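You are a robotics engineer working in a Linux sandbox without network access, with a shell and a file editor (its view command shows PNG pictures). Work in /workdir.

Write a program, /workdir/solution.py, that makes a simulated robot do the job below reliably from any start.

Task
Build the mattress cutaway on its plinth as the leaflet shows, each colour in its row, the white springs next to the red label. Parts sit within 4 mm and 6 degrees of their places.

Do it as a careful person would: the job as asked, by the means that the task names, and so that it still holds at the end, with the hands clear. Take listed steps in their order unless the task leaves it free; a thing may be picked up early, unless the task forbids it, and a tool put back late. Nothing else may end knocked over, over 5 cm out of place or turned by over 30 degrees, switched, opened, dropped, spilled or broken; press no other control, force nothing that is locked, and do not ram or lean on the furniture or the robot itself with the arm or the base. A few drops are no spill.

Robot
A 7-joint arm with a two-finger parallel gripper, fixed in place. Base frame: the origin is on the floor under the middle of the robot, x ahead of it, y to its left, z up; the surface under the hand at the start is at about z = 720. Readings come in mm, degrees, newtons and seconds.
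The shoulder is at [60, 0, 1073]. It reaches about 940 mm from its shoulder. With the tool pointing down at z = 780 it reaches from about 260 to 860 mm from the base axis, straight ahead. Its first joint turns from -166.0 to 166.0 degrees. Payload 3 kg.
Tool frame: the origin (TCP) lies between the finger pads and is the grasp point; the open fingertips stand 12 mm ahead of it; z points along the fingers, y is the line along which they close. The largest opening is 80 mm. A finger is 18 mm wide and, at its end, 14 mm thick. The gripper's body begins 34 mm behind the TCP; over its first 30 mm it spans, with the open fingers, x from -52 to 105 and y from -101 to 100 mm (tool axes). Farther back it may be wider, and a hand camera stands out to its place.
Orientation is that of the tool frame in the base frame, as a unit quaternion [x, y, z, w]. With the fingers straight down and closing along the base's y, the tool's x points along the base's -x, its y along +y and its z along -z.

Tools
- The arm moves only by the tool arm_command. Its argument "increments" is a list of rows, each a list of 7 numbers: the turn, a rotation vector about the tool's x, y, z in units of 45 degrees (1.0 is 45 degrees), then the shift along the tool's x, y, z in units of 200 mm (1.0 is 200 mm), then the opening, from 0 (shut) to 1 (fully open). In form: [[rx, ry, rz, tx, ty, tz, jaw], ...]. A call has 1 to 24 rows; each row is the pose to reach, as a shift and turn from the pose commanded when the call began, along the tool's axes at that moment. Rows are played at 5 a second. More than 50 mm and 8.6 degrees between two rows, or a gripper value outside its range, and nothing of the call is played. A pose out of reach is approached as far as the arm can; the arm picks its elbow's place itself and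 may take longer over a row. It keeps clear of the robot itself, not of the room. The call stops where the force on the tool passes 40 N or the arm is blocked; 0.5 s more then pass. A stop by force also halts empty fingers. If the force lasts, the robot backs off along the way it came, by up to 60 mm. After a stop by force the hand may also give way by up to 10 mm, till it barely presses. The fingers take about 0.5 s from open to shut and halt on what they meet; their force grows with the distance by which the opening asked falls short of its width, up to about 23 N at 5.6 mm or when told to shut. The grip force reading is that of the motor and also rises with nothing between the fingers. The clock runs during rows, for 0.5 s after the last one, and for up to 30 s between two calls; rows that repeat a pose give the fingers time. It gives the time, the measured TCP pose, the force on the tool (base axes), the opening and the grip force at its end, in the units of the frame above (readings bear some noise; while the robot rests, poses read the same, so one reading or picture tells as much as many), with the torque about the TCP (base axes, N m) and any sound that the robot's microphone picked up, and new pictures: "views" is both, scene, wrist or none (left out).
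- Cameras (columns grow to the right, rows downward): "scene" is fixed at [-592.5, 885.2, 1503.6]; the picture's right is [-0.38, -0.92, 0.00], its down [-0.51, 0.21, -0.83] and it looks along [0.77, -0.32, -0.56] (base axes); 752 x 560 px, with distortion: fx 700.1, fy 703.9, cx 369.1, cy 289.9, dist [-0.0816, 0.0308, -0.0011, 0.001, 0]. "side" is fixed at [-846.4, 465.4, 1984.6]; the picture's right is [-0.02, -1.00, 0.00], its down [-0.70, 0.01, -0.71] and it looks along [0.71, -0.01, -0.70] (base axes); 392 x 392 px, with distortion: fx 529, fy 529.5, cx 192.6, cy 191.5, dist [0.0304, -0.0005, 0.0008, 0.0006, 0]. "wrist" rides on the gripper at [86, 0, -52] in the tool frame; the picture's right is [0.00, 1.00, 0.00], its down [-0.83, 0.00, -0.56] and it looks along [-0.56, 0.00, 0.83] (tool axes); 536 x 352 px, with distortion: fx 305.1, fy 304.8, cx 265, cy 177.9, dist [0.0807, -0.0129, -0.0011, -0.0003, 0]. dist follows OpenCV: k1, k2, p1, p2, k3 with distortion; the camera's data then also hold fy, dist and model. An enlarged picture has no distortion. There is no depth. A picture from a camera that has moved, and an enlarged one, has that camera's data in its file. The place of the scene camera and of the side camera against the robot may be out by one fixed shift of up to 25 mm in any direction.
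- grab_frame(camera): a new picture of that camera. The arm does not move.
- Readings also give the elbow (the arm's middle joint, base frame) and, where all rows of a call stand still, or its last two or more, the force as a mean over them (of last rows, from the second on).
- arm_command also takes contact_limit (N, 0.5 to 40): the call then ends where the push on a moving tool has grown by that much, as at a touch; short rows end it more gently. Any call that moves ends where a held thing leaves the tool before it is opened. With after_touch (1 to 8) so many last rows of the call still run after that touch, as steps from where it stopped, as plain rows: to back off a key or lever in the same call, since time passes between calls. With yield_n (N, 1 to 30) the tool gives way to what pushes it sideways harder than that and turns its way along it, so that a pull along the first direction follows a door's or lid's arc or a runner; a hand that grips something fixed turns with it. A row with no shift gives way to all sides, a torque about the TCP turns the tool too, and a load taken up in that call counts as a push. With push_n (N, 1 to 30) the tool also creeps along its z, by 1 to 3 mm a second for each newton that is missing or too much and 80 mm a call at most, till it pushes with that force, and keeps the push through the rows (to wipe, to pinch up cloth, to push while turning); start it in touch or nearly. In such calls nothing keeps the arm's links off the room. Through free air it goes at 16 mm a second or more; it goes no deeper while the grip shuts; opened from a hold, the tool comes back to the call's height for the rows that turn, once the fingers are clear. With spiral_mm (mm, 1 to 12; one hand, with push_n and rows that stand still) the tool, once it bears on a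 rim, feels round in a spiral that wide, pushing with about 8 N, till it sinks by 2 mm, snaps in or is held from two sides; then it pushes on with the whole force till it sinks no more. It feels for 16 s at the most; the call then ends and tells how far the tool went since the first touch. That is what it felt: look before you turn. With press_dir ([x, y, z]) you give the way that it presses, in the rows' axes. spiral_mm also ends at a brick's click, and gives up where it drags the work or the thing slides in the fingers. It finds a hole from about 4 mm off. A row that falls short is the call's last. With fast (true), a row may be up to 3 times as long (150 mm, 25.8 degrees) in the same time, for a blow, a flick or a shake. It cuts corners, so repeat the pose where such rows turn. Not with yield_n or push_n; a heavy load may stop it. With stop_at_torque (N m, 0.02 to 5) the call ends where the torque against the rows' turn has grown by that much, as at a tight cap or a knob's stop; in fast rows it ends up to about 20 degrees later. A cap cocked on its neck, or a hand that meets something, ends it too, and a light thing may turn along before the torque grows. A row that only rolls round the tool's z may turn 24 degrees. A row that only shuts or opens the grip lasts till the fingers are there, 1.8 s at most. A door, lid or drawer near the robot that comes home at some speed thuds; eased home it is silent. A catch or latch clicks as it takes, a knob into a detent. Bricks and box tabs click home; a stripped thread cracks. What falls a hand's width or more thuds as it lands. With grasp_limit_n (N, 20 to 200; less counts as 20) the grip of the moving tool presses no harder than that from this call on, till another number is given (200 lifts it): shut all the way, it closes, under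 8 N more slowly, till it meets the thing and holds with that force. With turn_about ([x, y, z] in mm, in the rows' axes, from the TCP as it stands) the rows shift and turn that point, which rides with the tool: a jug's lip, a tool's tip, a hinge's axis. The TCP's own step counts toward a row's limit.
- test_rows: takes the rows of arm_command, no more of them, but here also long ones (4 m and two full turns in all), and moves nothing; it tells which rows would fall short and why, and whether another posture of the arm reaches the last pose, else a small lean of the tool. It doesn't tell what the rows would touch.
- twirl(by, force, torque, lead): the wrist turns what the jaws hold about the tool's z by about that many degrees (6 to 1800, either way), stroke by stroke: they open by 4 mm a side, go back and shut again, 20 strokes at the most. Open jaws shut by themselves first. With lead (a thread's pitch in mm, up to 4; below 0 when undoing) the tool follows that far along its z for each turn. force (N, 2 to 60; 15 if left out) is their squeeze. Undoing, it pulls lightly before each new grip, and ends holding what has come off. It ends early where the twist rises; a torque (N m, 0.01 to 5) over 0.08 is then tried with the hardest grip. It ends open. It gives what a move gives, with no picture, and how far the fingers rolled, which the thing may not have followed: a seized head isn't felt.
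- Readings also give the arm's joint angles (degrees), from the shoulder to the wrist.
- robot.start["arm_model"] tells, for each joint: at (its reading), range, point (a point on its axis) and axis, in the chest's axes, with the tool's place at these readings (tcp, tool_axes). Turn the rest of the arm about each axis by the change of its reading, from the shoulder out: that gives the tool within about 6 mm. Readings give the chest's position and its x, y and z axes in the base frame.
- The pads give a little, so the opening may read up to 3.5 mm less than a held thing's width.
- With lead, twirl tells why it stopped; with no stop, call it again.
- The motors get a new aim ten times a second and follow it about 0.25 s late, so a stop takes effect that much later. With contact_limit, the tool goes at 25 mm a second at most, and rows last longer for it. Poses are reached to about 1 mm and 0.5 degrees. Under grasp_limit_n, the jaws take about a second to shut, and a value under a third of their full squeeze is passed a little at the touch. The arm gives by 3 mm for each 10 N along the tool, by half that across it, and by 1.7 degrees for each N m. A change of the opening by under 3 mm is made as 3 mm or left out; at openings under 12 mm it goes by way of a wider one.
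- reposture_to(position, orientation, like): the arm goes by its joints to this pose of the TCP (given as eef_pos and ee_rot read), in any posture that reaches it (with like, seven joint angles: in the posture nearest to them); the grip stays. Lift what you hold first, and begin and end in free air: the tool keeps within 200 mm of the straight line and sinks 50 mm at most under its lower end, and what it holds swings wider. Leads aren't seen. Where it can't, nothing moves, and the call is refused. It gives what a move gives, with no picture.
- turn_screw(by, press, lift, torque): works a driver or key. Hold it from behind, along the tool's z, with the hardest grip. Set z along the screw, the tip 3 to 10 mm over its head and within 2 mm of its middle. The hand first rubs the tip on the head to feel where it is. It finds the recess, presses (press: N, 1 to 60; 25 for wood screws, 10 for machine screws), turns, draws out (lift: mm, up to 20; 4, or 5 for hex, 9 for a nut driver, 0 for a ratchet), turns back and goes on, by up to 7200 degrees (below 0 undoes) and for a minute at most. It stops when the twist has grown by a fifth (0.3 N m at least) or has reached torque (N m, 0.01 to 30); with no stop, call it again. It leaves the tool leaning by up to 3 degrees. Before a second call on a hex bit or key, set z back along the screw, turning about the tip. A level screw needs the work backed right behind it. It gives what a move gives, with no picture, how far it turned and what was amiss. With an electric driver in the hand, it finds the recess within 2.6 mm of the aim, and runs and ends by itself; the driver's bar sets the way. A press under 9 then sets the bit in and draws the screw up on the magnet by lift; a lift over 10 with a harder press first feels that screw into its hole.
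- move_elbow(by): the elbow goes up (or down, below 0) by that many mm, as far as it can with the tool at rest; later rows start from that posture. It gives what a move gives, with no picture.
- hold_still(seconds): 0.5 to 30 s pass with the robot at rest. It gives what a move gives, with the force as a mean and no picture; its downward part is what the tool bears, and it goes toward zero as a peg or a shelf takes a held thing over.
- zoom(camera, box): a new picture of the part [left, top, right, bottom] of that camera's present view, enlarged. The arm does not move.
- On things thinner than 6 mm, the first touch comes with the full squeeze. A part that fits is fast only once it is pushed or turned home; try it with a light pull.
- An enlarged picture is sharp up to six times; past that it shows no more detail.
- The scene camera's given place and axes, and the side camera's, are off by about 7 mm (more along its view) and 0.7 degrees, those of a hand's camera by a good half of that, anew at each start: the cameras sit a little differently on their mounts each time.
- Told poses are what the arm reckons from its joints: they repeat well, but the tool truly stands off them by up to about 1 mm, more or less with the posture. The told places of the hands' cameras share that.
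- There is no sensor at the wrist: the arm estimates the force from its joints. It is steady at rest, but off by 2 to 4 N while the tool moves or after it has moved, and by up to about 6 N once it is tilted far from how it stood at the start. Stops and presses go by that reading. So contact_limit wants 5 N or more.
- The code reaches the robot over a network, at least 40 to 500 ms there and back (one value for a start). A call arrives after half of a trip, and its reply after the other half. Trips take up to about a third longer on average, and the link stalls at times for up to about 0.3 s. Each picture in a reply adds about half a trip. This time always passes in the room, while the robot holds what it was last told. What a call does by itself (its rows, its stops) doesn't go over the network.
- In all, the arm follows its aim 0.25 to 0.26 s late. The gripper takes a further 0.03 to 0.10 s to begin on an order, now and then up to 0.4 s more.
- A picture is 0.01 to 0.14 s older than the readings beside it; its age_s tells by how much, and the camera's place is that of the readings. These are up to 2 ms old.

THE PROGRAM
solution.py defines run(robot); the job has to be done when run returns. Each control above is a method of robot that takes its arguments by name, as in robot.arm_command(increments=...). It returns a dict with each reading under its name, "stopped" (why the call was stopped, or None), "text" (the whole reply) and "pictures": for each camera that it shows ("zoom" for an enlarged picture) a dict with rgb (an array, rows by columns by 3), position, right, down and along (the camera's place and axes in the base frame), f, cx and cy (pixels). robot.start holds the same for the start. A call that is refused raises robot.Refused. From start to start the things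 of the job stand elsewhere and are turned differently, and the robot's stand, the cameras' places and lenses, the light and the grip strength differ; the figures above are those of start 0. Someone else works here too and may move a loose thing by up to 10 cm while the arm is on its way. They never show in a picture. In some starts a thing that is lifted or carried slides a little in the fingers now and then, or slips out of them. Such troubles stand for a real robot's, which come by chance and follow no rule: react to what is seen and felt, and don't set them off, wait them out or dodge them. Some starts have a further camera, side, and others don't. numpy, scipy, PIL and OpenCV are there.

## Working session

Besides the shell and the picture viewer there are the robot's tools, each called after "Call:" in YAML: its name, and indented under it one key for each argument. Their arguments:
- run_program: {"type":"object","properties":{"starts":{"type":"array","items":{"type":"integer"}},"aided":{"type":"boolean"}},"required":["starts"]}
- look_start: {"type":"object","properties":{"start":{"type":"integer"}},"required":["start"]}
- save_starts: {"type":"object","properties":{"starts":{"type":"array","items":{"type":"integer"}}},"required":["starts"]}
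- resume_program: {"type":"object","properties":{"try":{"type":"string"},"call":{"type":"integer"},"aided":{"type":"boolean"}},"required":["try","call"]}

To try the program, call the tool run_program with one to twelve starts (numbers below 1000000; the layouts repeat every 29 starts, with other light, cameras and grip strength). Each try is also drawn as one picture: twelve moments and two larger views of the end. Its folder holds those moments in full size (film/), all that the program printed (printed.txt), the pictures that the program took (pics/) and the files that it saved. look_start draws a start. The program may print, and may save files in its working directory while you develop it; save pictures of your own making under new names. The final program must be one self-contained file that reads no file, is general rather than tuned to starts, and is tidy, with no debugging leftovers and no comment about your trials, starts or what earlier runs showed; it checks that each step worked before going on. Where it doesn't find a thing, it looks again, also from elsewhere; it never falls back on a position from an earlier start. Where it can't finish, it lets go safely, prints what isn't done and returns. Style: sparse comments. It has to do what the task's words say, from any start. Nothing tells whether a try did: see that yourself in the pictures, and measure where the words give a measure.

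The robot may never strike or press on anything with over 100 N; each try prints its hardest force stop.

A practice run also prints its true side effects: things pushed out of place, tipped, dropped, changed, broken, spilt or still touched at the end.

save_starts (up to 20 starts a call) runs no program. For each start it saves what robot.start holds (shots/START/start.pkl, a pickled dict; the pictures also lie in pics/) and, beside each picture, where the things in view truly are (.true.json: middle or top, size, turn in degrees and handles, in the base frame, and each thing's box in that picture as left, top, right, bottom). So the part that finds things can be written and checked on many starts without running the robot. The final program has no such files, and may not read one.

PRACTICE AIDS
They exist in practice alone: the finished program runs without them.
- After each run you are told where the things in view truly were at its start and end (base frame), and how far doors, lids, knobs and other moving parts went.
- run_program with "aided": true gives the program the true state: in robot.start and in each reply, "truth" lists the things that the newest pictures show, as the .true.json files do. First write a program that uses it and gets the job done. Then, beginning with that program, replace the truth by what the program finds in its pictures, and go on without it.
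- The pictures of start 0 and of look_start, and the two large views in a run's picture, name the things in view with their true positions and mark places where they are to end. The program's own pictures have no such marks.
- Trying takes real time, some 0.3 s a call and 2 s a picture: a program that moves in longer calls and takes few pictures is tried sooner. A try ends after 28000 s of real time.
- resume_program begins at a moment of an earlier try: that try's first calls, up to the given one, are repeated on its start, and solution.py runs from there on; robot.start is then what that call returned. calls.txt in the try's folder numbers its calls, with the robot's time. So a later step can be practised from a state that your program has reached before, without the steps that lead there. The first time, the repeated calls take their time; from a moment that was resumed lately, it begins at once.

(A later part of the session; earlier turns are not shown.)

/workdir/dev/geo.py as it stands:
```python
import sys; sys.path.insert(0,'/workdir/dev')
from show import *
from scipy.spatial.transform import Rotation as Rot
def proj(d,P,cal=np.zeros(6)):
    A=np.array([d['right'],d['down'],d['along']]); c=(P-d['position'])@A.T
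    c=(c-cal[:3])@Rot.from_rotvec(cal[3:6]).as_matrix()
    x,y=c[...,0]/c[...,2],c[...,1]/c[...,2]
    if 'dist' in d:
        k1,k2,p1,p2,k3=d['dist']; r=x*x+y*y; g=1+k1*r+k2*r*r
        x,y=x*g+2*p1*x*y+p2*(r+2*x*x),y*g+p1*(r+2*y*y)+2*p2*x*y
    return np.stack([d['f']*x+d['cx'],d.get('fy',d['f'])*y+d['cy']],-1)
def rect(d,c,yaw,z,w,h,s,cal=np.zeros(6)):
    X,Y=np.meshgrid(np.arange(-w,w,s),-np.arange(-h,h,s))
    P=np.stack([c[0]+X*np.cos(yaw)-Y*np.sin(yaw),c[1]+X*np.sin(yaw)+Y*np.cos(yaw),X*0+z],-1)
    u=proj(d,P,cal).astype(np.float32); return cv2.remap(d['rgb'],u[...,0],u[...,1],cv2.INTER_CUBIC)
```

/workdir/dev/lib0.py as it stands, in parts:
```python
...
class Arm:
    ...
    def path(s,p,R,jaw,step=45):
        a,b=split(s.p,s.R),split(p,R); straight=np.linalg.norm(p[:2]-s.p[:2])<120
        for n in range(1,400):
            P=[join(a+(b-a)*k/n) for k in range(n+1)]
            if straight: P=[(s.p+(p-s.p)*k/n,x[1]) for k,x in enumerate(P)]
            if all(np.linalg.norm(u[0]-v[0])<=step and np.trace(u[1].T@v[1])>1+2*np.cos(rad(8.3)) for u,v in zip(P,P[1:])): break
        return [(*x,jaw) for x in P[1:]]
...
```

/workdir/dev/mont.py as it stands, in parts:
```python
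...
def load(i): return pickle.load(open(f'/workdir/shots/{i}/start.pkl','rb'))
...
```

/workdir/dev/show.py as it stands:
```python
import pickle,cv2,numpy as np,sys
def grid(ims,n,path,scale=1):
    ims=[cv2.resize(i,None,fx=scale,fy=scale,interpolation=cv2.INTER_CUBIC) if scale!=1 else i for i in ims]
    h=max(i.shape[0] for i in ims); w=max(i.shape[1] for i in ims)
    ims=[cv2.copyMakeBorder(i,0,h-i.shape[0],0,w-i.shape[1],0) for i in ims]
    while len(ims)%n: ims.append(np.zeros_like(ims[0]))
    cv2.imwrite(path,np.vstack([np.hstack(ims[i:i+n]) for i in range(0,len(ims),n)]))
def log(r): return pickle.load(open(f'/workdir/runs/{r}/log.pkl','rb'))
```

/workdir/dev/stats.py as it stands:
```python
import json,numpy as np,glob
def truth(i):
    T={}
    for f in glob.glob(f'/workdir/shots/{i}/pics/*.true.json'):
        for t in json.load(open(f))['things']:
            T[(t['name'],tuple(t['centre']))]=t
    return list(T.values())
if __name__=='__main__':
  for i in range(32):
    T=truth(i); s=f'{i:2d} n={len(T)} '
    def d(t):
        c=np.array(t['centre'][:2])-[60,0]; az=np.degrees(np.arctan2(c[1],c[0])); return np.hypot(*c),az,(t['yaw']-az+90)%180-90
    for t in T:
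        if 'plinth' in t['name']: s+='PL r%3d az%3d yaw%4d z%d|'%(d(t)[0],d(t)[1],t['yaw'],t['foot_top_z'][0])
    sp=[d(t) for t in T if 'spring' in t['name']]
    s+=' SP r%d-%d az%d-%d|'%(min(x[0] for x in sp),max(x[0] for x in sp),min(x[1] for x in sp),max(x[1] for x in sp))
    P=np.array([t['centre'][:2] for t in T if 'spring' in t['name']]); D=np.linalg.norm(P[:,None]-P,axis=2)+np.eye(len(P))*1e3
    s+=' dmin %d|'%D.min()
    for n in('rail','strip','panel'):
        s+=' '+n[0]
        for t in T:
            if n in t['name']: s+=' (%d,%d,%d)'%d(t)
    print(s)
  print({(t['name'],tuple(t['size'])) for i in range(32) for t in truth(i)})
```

View /workdir/dev/a.jpg

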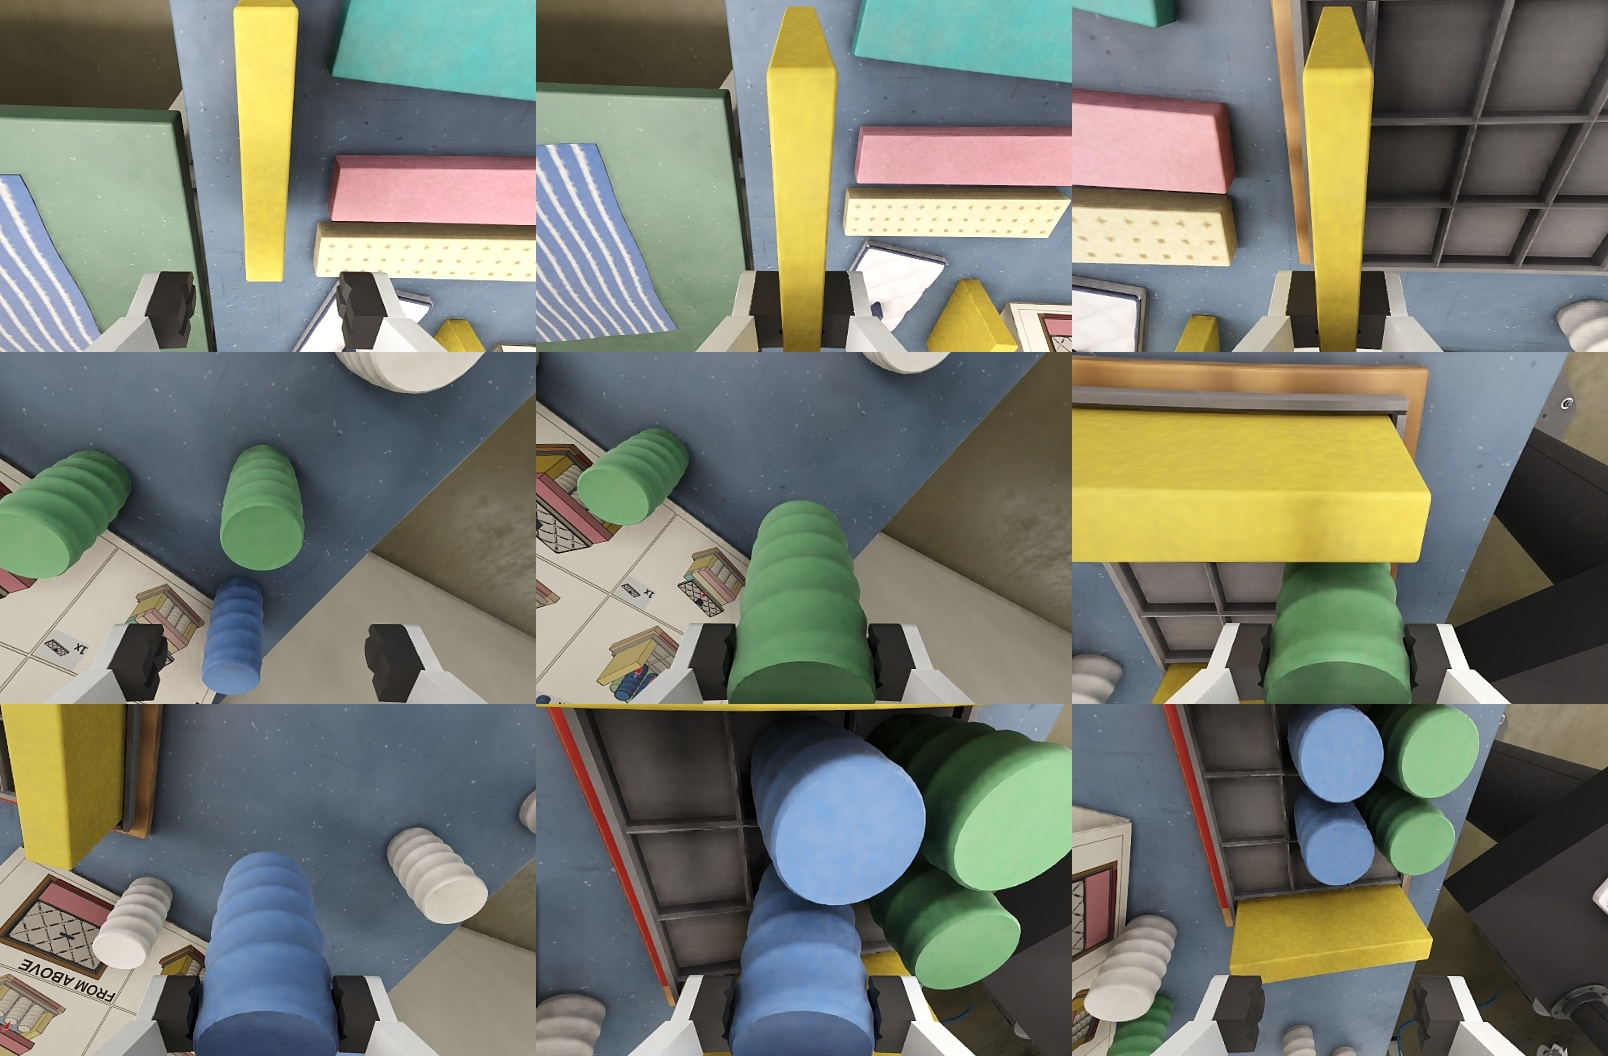

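View /workdir/dev/b.jpg

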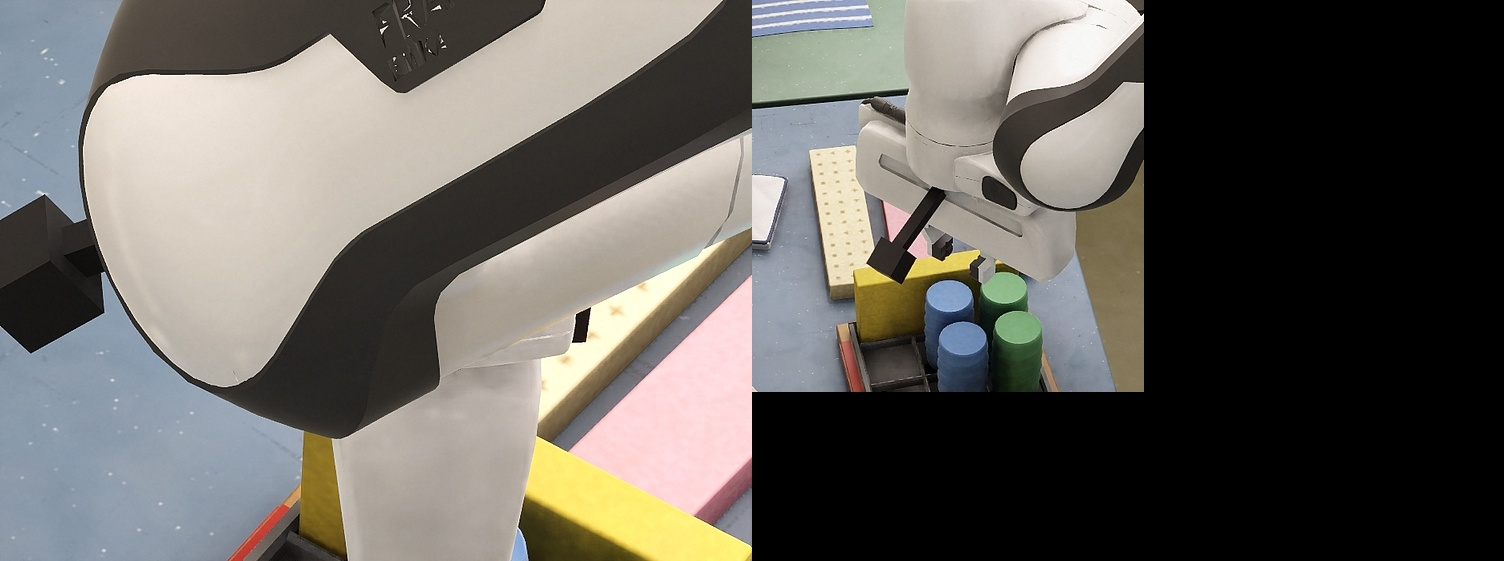

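```bash
cd /workdir; ls runs/006_start2/film; python3 -c "
import sys,glob; sys.path.insert(0,'dev')
from show import *
F=sorted(glob.glob('runs/006_start2/film/*.png'))
I=[cv2.imread(f) for f in F]; print(I[0].shape)
grid([I[2],I[3],cv2.absdiff(I[0],I[4])],3,'dev/a.jpg',0.8)
"; sed -n 14,22p runs/006_start2/calls.txt
```

```text
00_0s.png
01_11s.png
02_25s.png
03_36s.png
04_51s.png
05_60s.png
06_78s.png
07_87s.png
08_102s.png
09_115s.png
10_129s.png
11_129s.png
(400, 640, 3)
14 20.5 s arm_command
15 22.7 s arm_command
16 23.8 s arm_command
17 25.4 s arm_command
18 26.8 s arm_command
19 28.1 s arm_command
20 31.1 s arm_command
21 32.7 s arm_command
22 35.0 s arm_command
```

View /workdir/dev/a.jpg

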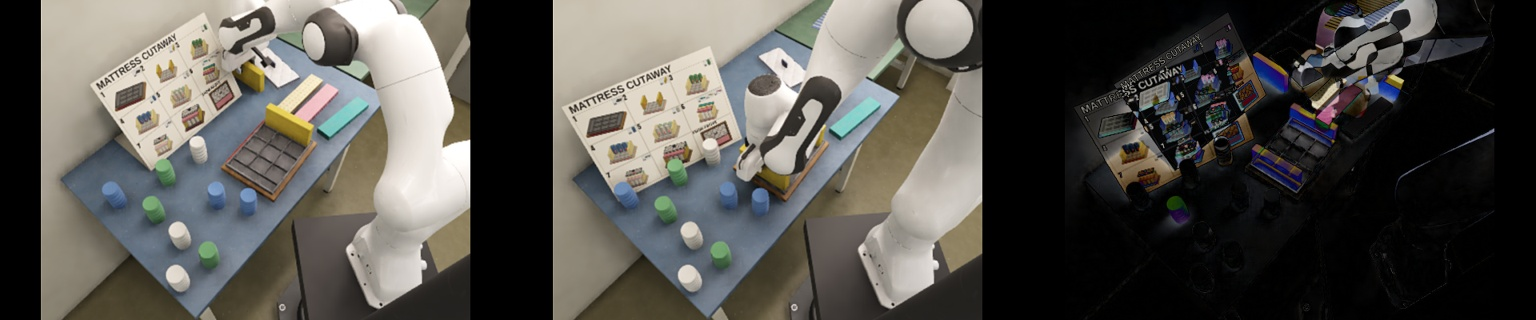

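```bash
cd /workdir; cat > dev/col.py <<'E'
import sys; sys.path.insert(0,'/workdir/dev')
from geo import *
from stats import truth
import json,collections
K=['plinth']+['white']*3+['blue']*3+['green']*3+['rail']*2+['pink','cream','teal','panel']
S=collections.defaultdict(list)
def add(d,T,s):
    lab=cv2.cvtColor(cv2.GaussianBlur(d['rgb'],(5,5),0).astype(np.float32)/255,cv2.COLOR_RGB2Lab)
    for k,t in zip(K,T):
        z=t['foot_top_z'][1]; c=np.array(t['centre'][:2]); y=np.radians(t['yaw'])
        if k=='panel': c=c+60*np.array([np.cos(y),np.sin(y)]); z=735
        if k=='plinth': z=742
        P=np.r_[c,z]
        if (P-d['position'])@d['along']<50: continue
        u=proj(d,P)
        if 8<u[0]<528 and 8<u[1]<265: S[k].append((s,*lab[int(u[1]),int(u[0])]))
for s in range(32):
    T=json.load(open(f'/workdir/shots/{s}/pics/000_side.true.json'))['things']
    if len(T)<16: T=json.load(open(f'/workdir/shots/{s}/pics/000_scene.true.json'))['things']
    if len(T)<16: continue
    add(pickle.load(open(f'/workdir/shots/{s}/start.pkl','rb'))['pictures']['wrist'],T,s)
    try:
        for d in log(f'005_start{s}'): add(d,T,s)
    except FileNotFoundError: pass
for k,v in S.items():
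    v=np.array(v); C=np.hypot(v[:,2],v[:,3]); H=np.degrees(np.arctan2(v[:,3],v[:,2]))%360
    f=lambda x:np.round(np.percentile(x,[0,5,50,95,100])).astype(int)
    print(k,len(v),'L',f(v[:,1]),'a',f(v[:,2]),'b',f(v[:,3]),'C',f(C),'H',f(H))
ims=[cv2.resize(pickle.load(open(f'/workdir/shots/{s}/start.pkl','rb'))['pictures']['wrist']['rgb'][...,::-1],None,fx=.5,fy=.5,interpolation=cv2.INTER_AREA) for s in range(30)]
grid(ims,6,'/workdir/dev/a.jpg')
E
python3 dev/col.py
```

```text
rail 14 L [69 72 87 94 94] a [-11 -11  -7  -4  -2] b [45 46 54 61 63] C [46 46 54 61 64] H [ 92  94  98 101 102]
pink 26 L [63 65 79 87 99] a [ 1 11 17 21 25] b [-16  -3   3   8  12] C [ 1 15 17 21 27] H [  1   2  14 358 360]
cream 27 L [70 75 85 96 97] a [-11  -4  -1   2   3] b [ 1 14 18 24 29] C [11 14 18 24 29] H [ 83  84  94 105 173]
teal 26 L [58 61 71 85 95] a [-28 -26 -23 -21 -20] b [-11 -10  -5   0   2] C [22 22 24 26 28] H [176 181 191 205 207]
panel 18 L [70 72 89 96 97] a [-6 -2  1  4  5] b [-14  -4   3   8  10] C [ 1  1  3 12 16] H [  0  17  77 245 247]
plinth 55 L [44 47 57 68 83] a [-3 -1  2  4  7] b [-14  -6   0   4   7] C [ 1  2  3  8 14] H [  8  20 242 346 354]
white 48 L [ 77  78  92 100 100] a [-3 -2  0  4 20] b [-2  0  4  7  8] C [ 0  2  4  8 21] H [  0  51  83 135 230]
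blue 51 L [33 54 66 74 79] a [-3 -3 -1  0 19] b [-33 -31 -25  -2   3] C [ 1  7 25 31 33] H [ 10 222 267 270 271]
green 43 L [33 44 70 79 81] a [-32 -30 -26   1   3] b [-10  -1  19  23  25] C [ 1  3 33 36 38] H [ 70 139 145 327 355]
```

View /workdir/dev/a.jpg

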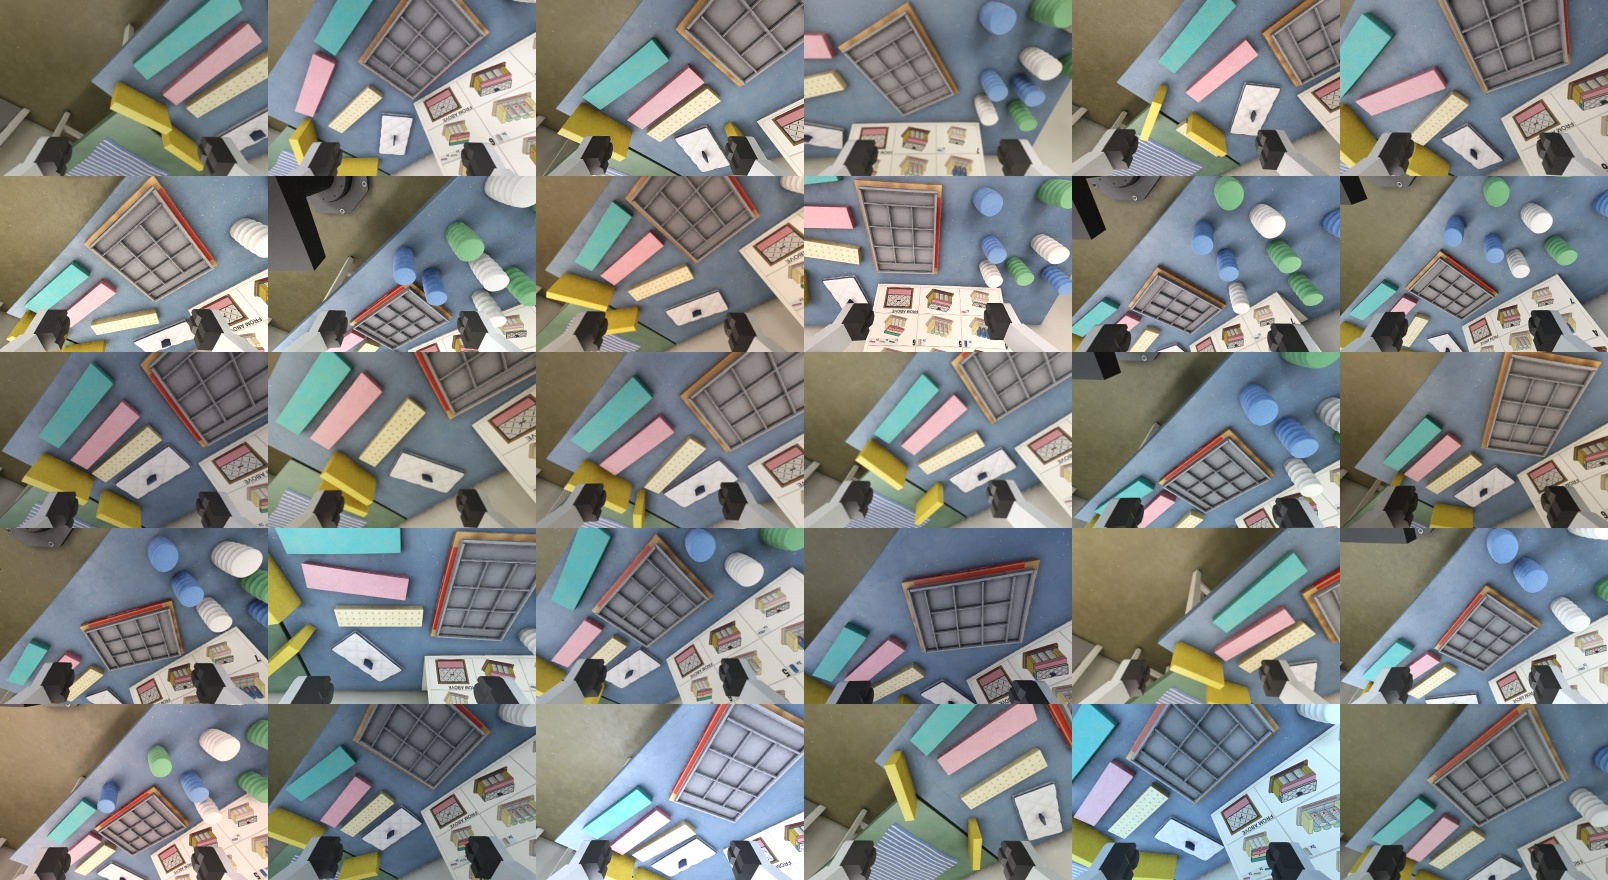

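Call:
save_starts:
  starts: [32,33,34,35,36,37,38,39,40,41,42,43,44,45,46,47,48,49,50,51]

```text
shots/32: start.pkl, pics/000_scene.true.json, pics/000_wrist.true.json, pics/000_side.true.json
shots/33: start.pkl, pics/000_scene.true.json, pics/000_wrist.true.json, pics/000_side.true.json
shots/34: start.pkl, pics/000_scene.true.json, pics/000_wrist.true.json, pics/000_side.true.json
shots/35: start.pkl, pics/000_scene.true.json, pics/000_wrist.true.json, pics/000_side.true.json
shots/36: start.pkl, pics/000_scene.true.json, pics/000_wrist.true.json, pics/000_side.true.json
shots/37: start.pkl, pics/000_scene.true.json, pics/000_wrist.true.json, pics/000_side.true.json
shots/38: start.pkl, pics/000_scene.true.json, pics/000_wrist.true.json, pics/000_side.true.json
shots/39: start.pkl, pics/000_scene.true.json, pics/000_wrist.true.json, pics/000_side.true.json
shots/40: start.pkl, pics/000_scene.true.json, pics/000_wrist.true.json, pics/000_side.true.json
shots/41: start.pkl, pics/000_scene.true.json, pics/000_wrist.true.json, pics/000_side.true.json
shots/42: start.pkl, pics/000_scene.true.json, pics/000_wrist.true.json, pics/000_side.true.json
shots/43: start.pkl, pics/000_scene.true.json, pics/000_wrist.true.json, pics/000_side.true.json
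shots/44: start.pkl, pics/000_scene.true.json, pics/000_wrist.true.json, pics/000_side.true.json
shots/45: start.pkl, pics/000_scene.true.json, pics/000_wrist.true.json, pics/000_side.true.json
shots/46: start.pkl, pics/000_scene.true.json, pics/000_wrist.true.json, pics/000_side.true.json
shots/47: start.pkl, pics/000_scene.true.json, pics/000_wrist.true.json, pics/000_side.true.json
shots/48: start.pkl, pics/000_scene.true.json, pics/000_wrist.true.json, pics/000_side.true.json
shots/49: start.pkl, pics/000_scene.true.json, pics/000_wrist.true.json, pics/000_side.true.json
shots/50: start.pkl, pics/000_scene.true.json, pics/000_wrist.true.json, pics/000_side.true.json
shots/51: start.pkl, pics/000_scene.true.json, pics/000_wrist.true.json, pics/000_side.true.json
```

Call:
save_starts:
  starts: [52,53,54,55,56,57,58,59,60,61,62,63,64,65,66,67,68,69,70,71]

```text
shots/52: start.pkl, pics/000_scene.true.json, pics/000_wrist.true.json, pics/000_side.true.json
shots/53: start.pkl, pics/000_scene.true.json, pics/000_wrist.true.json, pics/000_side.true.json
shots/54: start.pkl, pics/000_scene.true.json, pics/000_wrist.true.json, pics/000_side.true.json
shots/55: start.pkl, pics/000_scene.true.json, pics/000_wrist.true.json, pics/000_side.true.json
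shots/56: start.pkl, pics/000_scene.true.json, pics/000_wrist.true.json, pics/000_side.true.json
shots/57: start.pkl, pics/000_scene.true.json, pics/000_wrist.true.json, pics/000_side.true.json
shots/58: start.pkl, pics/000_scene.true.json, pics/000_wrist.true.json, pics/000_side.true.json
shots/59: start.pkl, pics/000_scene.true.json, pics/000_wrist.true.json, pics/000_side.true.json
shots/60: start.pkl, pics/000_scene.true.json, pics/000_wrist.true.json, pics/000_side.true.json
shots/61: start.pkl, pics/000_scene.true.json, pics/000_wrist.true.json, pics/000_side.true.json
shots/62: start.pkl, pics/000_scene.true.json, pics/000_wrist.true.json, pics/000_side.true.json
shots/63: start.pkl, pics/000_scene.true.json, pics/000_wrist.true.json, pics/000_side.true.json
shots/64: start.pkl, pics/000_scene.true.json, pics/000_wrist.true.json, pics/000_side.true.json
shots/65: start.pkl, pics/000_scene.true.json, pics/000_wrist.true.json, pics/000_side.true.json
shots/66: start.pkl, pics/000_scene.true.json, pics/000_wrist.true.json, pics/000_side.true.json
shots/67: start.pkl, pics/000_scene.true.json, pics/000_wrist.true.json, pics/000_side.true.json
shots/68: start.pkl, pics/000_scene.true.json, pics/000_wrist.true.json, pics/000_side.true.json
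shots/69: start.pkl, pics/000_scene.true.json, pics/000_wrist.true.json, pics/000_side.true.json
shots/70: start.pkl, pics/000_scene.true.json, pics/000_wrist.true.json, pics/000_side.true.json
shots/71: start.pkl, pics/000_scene.true.json, pics/000_wrist.true.json, pics/000_side.true.json
```

```bash
cd /workdir; cat > dev/col.py <<'E'
import sys; sys.path.insert(0,'/workdir/dev')
from geo import *
import json,collections,glob
K=['plinth']+['white']*3+['blue']*3+['green']*3+['rail']*2+['pink','cream','teal','panel']
def full(s):
    for c in('side','scene'):
        try: T=json.load(open(f'/workdir/shots/{s%29}/pics/000_{c}.true.json'))['things']
        except FileNotFoundError: continue
        if len(T)==16: return T
def labels(d,T):
    lab=np.zeros(d['rgb'].shape[:2],np.uint8); items=[]
    for i,(k,t) in enumerate(zip(K,T)):
        y=np.radians(t['yaw']); sx,sy,sz=t['size']
        if k=='panel': sz=13
        if k in('white','blue','green'): a=np.linspace(0,6.28,20); o=np.c_[np.cos(a),np.sin(a)]*22
        else: o=np.array([[1,1],[1,-1],[-1,1],[-1,-1]])*[sx/2,sy/2]@np.array([[np.cos(y),np.sin(y)],[-np.sin(y),np.cos(y)]])
        P=np.array([np.r_[q+t['centre'][:2],z] for q in o for z in(720,720+sz)])
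        if ((P-d['position'])@d['along']).min()<60: continue
        d2={k:v for k,v in d.items()}; u=proj(d2,P)
        if np.abs(u).max()>1200: continue
        items.append((sz,-np.linalg.norm(P.mean(0)-d['position']),i+1,u))
    for _,_,i,u in sorted(items,key=lambda x:x[:2]): cv2.fillConvexPoly(lab,cv2.convexHull(u.astype(np.int32)),i)
    lab[262:]=99
    return lab
def tablecol(d,lab):
    rgb=cv2.GaussianBlur(d['rgb'],(5,5),0).astype(float)[:262]; m=(cv2.dilate(lab,np.ones((13,13)))==0)[:262]
    px=rgb[m]+1; k=np.log(px[:,2]/px[:,0]); sel=px[k>np.percentile(k,90)-0.12]
    return np.median(sel,0)
if __name__=='__main__':
  S=collections.defaultdict(list); img=np.zeros((900,1600,3),np.uint8)+30
  for s in range(72):
    T=full(s)
    if T is None: continue
    D=[pickle.load(open(f'/workdir/shots/{s}/start.pkl','rb'))['pictures']['wrist']]
    try: D+=log(f'005_start{s}')
    except FileNotFoundError: pass
    for d in D:
        lab=labels(d,T); tc=tablecol(d,lab); g=np.array([100,118,142.])/tc; g/=g[1]
        if len(D)>1 and s in(0,10) or (d is D[0] and s in(24,26,28,9,6)): print(s,tc,np.round(g,2),np.percentile(d['rgb'],99,axis=(0,1)))
        rgb=np.minimum(cv2.GaussianBlur(d['rgb'],(3,3),0)*g,255)
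        L=cv2.cvtColor(rgb.astype(np.float32)/255,cv2.COLOR_RGB2Lab)
        for i in range(17):
            m=cv2.erode((lab==i).astype(np.uint8),np.ones((11,11)))>0
            if m.sum()>50:
                px=L[m]; S[K[i-1] if i else 'bg'].append(px[np.random.randint(len(px),size=60 if i else 200)])
  C=dict(bg=(110,110,110),plinth=(0,90,160),white=(255,255,255),blue=(255,100,0),green=(0,200,0),rail=(0,220,255),pink=(180,100,255),cream=(150,220,220),teal=(200,220,0),panel=(255,180,200))
  for k in C:
    v=np.vstack(S[k])
    for l,a,b in v:
        if k=='bg' or 1:
            cv2.circle(img,(int(330+a*7),int(600-b*8)),0 if k=='bg' else 1,C[k],-1); cv2.circle(img,(int(720+l*4),int(600-b*8)),0,C[k],-1); cv2.circle(img,(int(1170+l*4),int(450-a*8)),0,C[k],-1)
    print(k,[ (lo,np.round(np.median(v[(v[:,0]>=lo)&(v[:,0]<lo+15)],0)[1:]).astype(int).tolist(),int(100*((v[:,0]>=lo)&(v[:,0]<lo+15)).mean())) for lo in range(11,100,15) if ((v[:,0]>=lo)&(v[:,0]<lo+15)).mean()>.01])
  cv2.line(img,(330,0),(330,900),(80,80,80)); cv2.line(img,(0,600),(1130,600),(80,80,80)); cv2.line(img,(1170,450),(1600,450),(80,80,80))
  cv2.imwrite('/workdir/dev/a.png',img)
E
python3 dev/col.py
```

```text
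0 [106. 122. 135.] [0.98 1.   1.09] [210. 201. 190.]
0 [ 91. 105. 124.] [0.98 1.   1.02] [205. 205. 201.]
0 [ 88. 101. 114.] [0.97 1.   1.07] [194. 189. 180.]
0 [ 93. 107. 119.] [0.98 1.   1.08] [189. 186. 177.]
0 [ 97. 111. 124.] [0.97 1.   1.08] [199. 190. 163.]
0 [102. 116. 129.] [0.96 1.   1.08] [210. 209. 205.]
0 [ 91. 104. 118.] [0.97 1.   1.06] [208. 199. 187.]
0 [108. 123. 137.] [0.97 1.   1.08] [222. 204. 189.]
6 [132. 149. 164.] [0.96 1.   1.09] [255. 255. 248.]
9 [119. 133. 153.] [0.95 1.   1.05] [255. 254. 242.]
10 [112. 131. 154.] [0.99 1.   1.02] [254. 246. 239.]
10 [116. 139. 167.] [1.02 1.   1.  ] [253. 246. 247.]
10 [104. 120. 140.] [0.98 1.   1.03] [255. 250. 245.]
10 [100. 115. 135.] [0.97 1.   1.03] [241. 232. 222.]
10 [101. 117. 137.] [0.98 1.   1.03] [244. 230. 201.]
10 [123. 137. 155.] [0.94 1.   1.06] [236. 230. 227.]
10 [112. 131. 155.] [0.99 1.   1.02] [254. 243. 234.]
10 [107. 121. 140.] [0.96 1.   1.04] [226. 214. 201.]
24 [129. 138. 157.] [0.91 1.   1.06] [255. 249. 233.]
26 [159. 188. 228.] [1.   1.   0.99] [255. 255. 255.]
28 [ 96. 130. 170.] [1.15 1.   0.92] [212. 245. 255.]
bg [(11, [-1, 8], 1), (26, [-1, 7], 13), (41, [-1, -14], 47), (56, [-1, -15], 26), (71, [0, 1], 6), (86, [0, 0], 4)]
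plinth [(11, [1, -2], 3), (26, [2, -2], 20), (41, [2, -3], 44), (56, [2, -4], 29), (71, [2, -5], 1)]
white [(26, [1, -4], 2), (41, [0, -2], 9), (56, [0, -1], 18), (71, [0, -2], 31), (86, [0, -1], 37)]
blue [(11, [4, -22], 2), (26, [4, -27], 21), (41, [3, -30], 33), (56, [1, -30], 33), (71, [0, -30], 8)]
green [(26, [-18, 10], 10), (41, [-22, 12], 31), (56, [-26, 15], 40), (71, [-27, 16], 15), (86, [-33, 19], 1)]
rail [(11, [-1, 3], 1), (26, [-1, 33], 9), (41, [-3, 43], 32), (56, [-5, 49], 36), (71, [-9, 53], 11), (86, [-9, 56], 9)]
pink [(11, [15, 1], 1), (26, [19, 1], 5), (41, [20, 0], 2), (56, [16, -2], 14), (71, [17, -4], 64), (86, [11, -4], 11)]
cream [(26, [0, 14], 2), (41, [-1, 15], 4), (56, [-2, 15], 4), (71, [-3, 13], 31), (86, [-2, 12], 55)]
teal [(11, [-11, -6], 1), (26, [-14, -7], 4), (41, [-18, -9], 1), (56, [-21, -10], 32), (71, [-23, -11], 55), (86, [-26, -9], 4)]
panel [(11, [3, -9], 1), (26, [2, -11], 5), (41, [2, -8], 4), (56, [1, -7], 4), (71, [1, -5], 35), (86, [2, -3], 48)]
```

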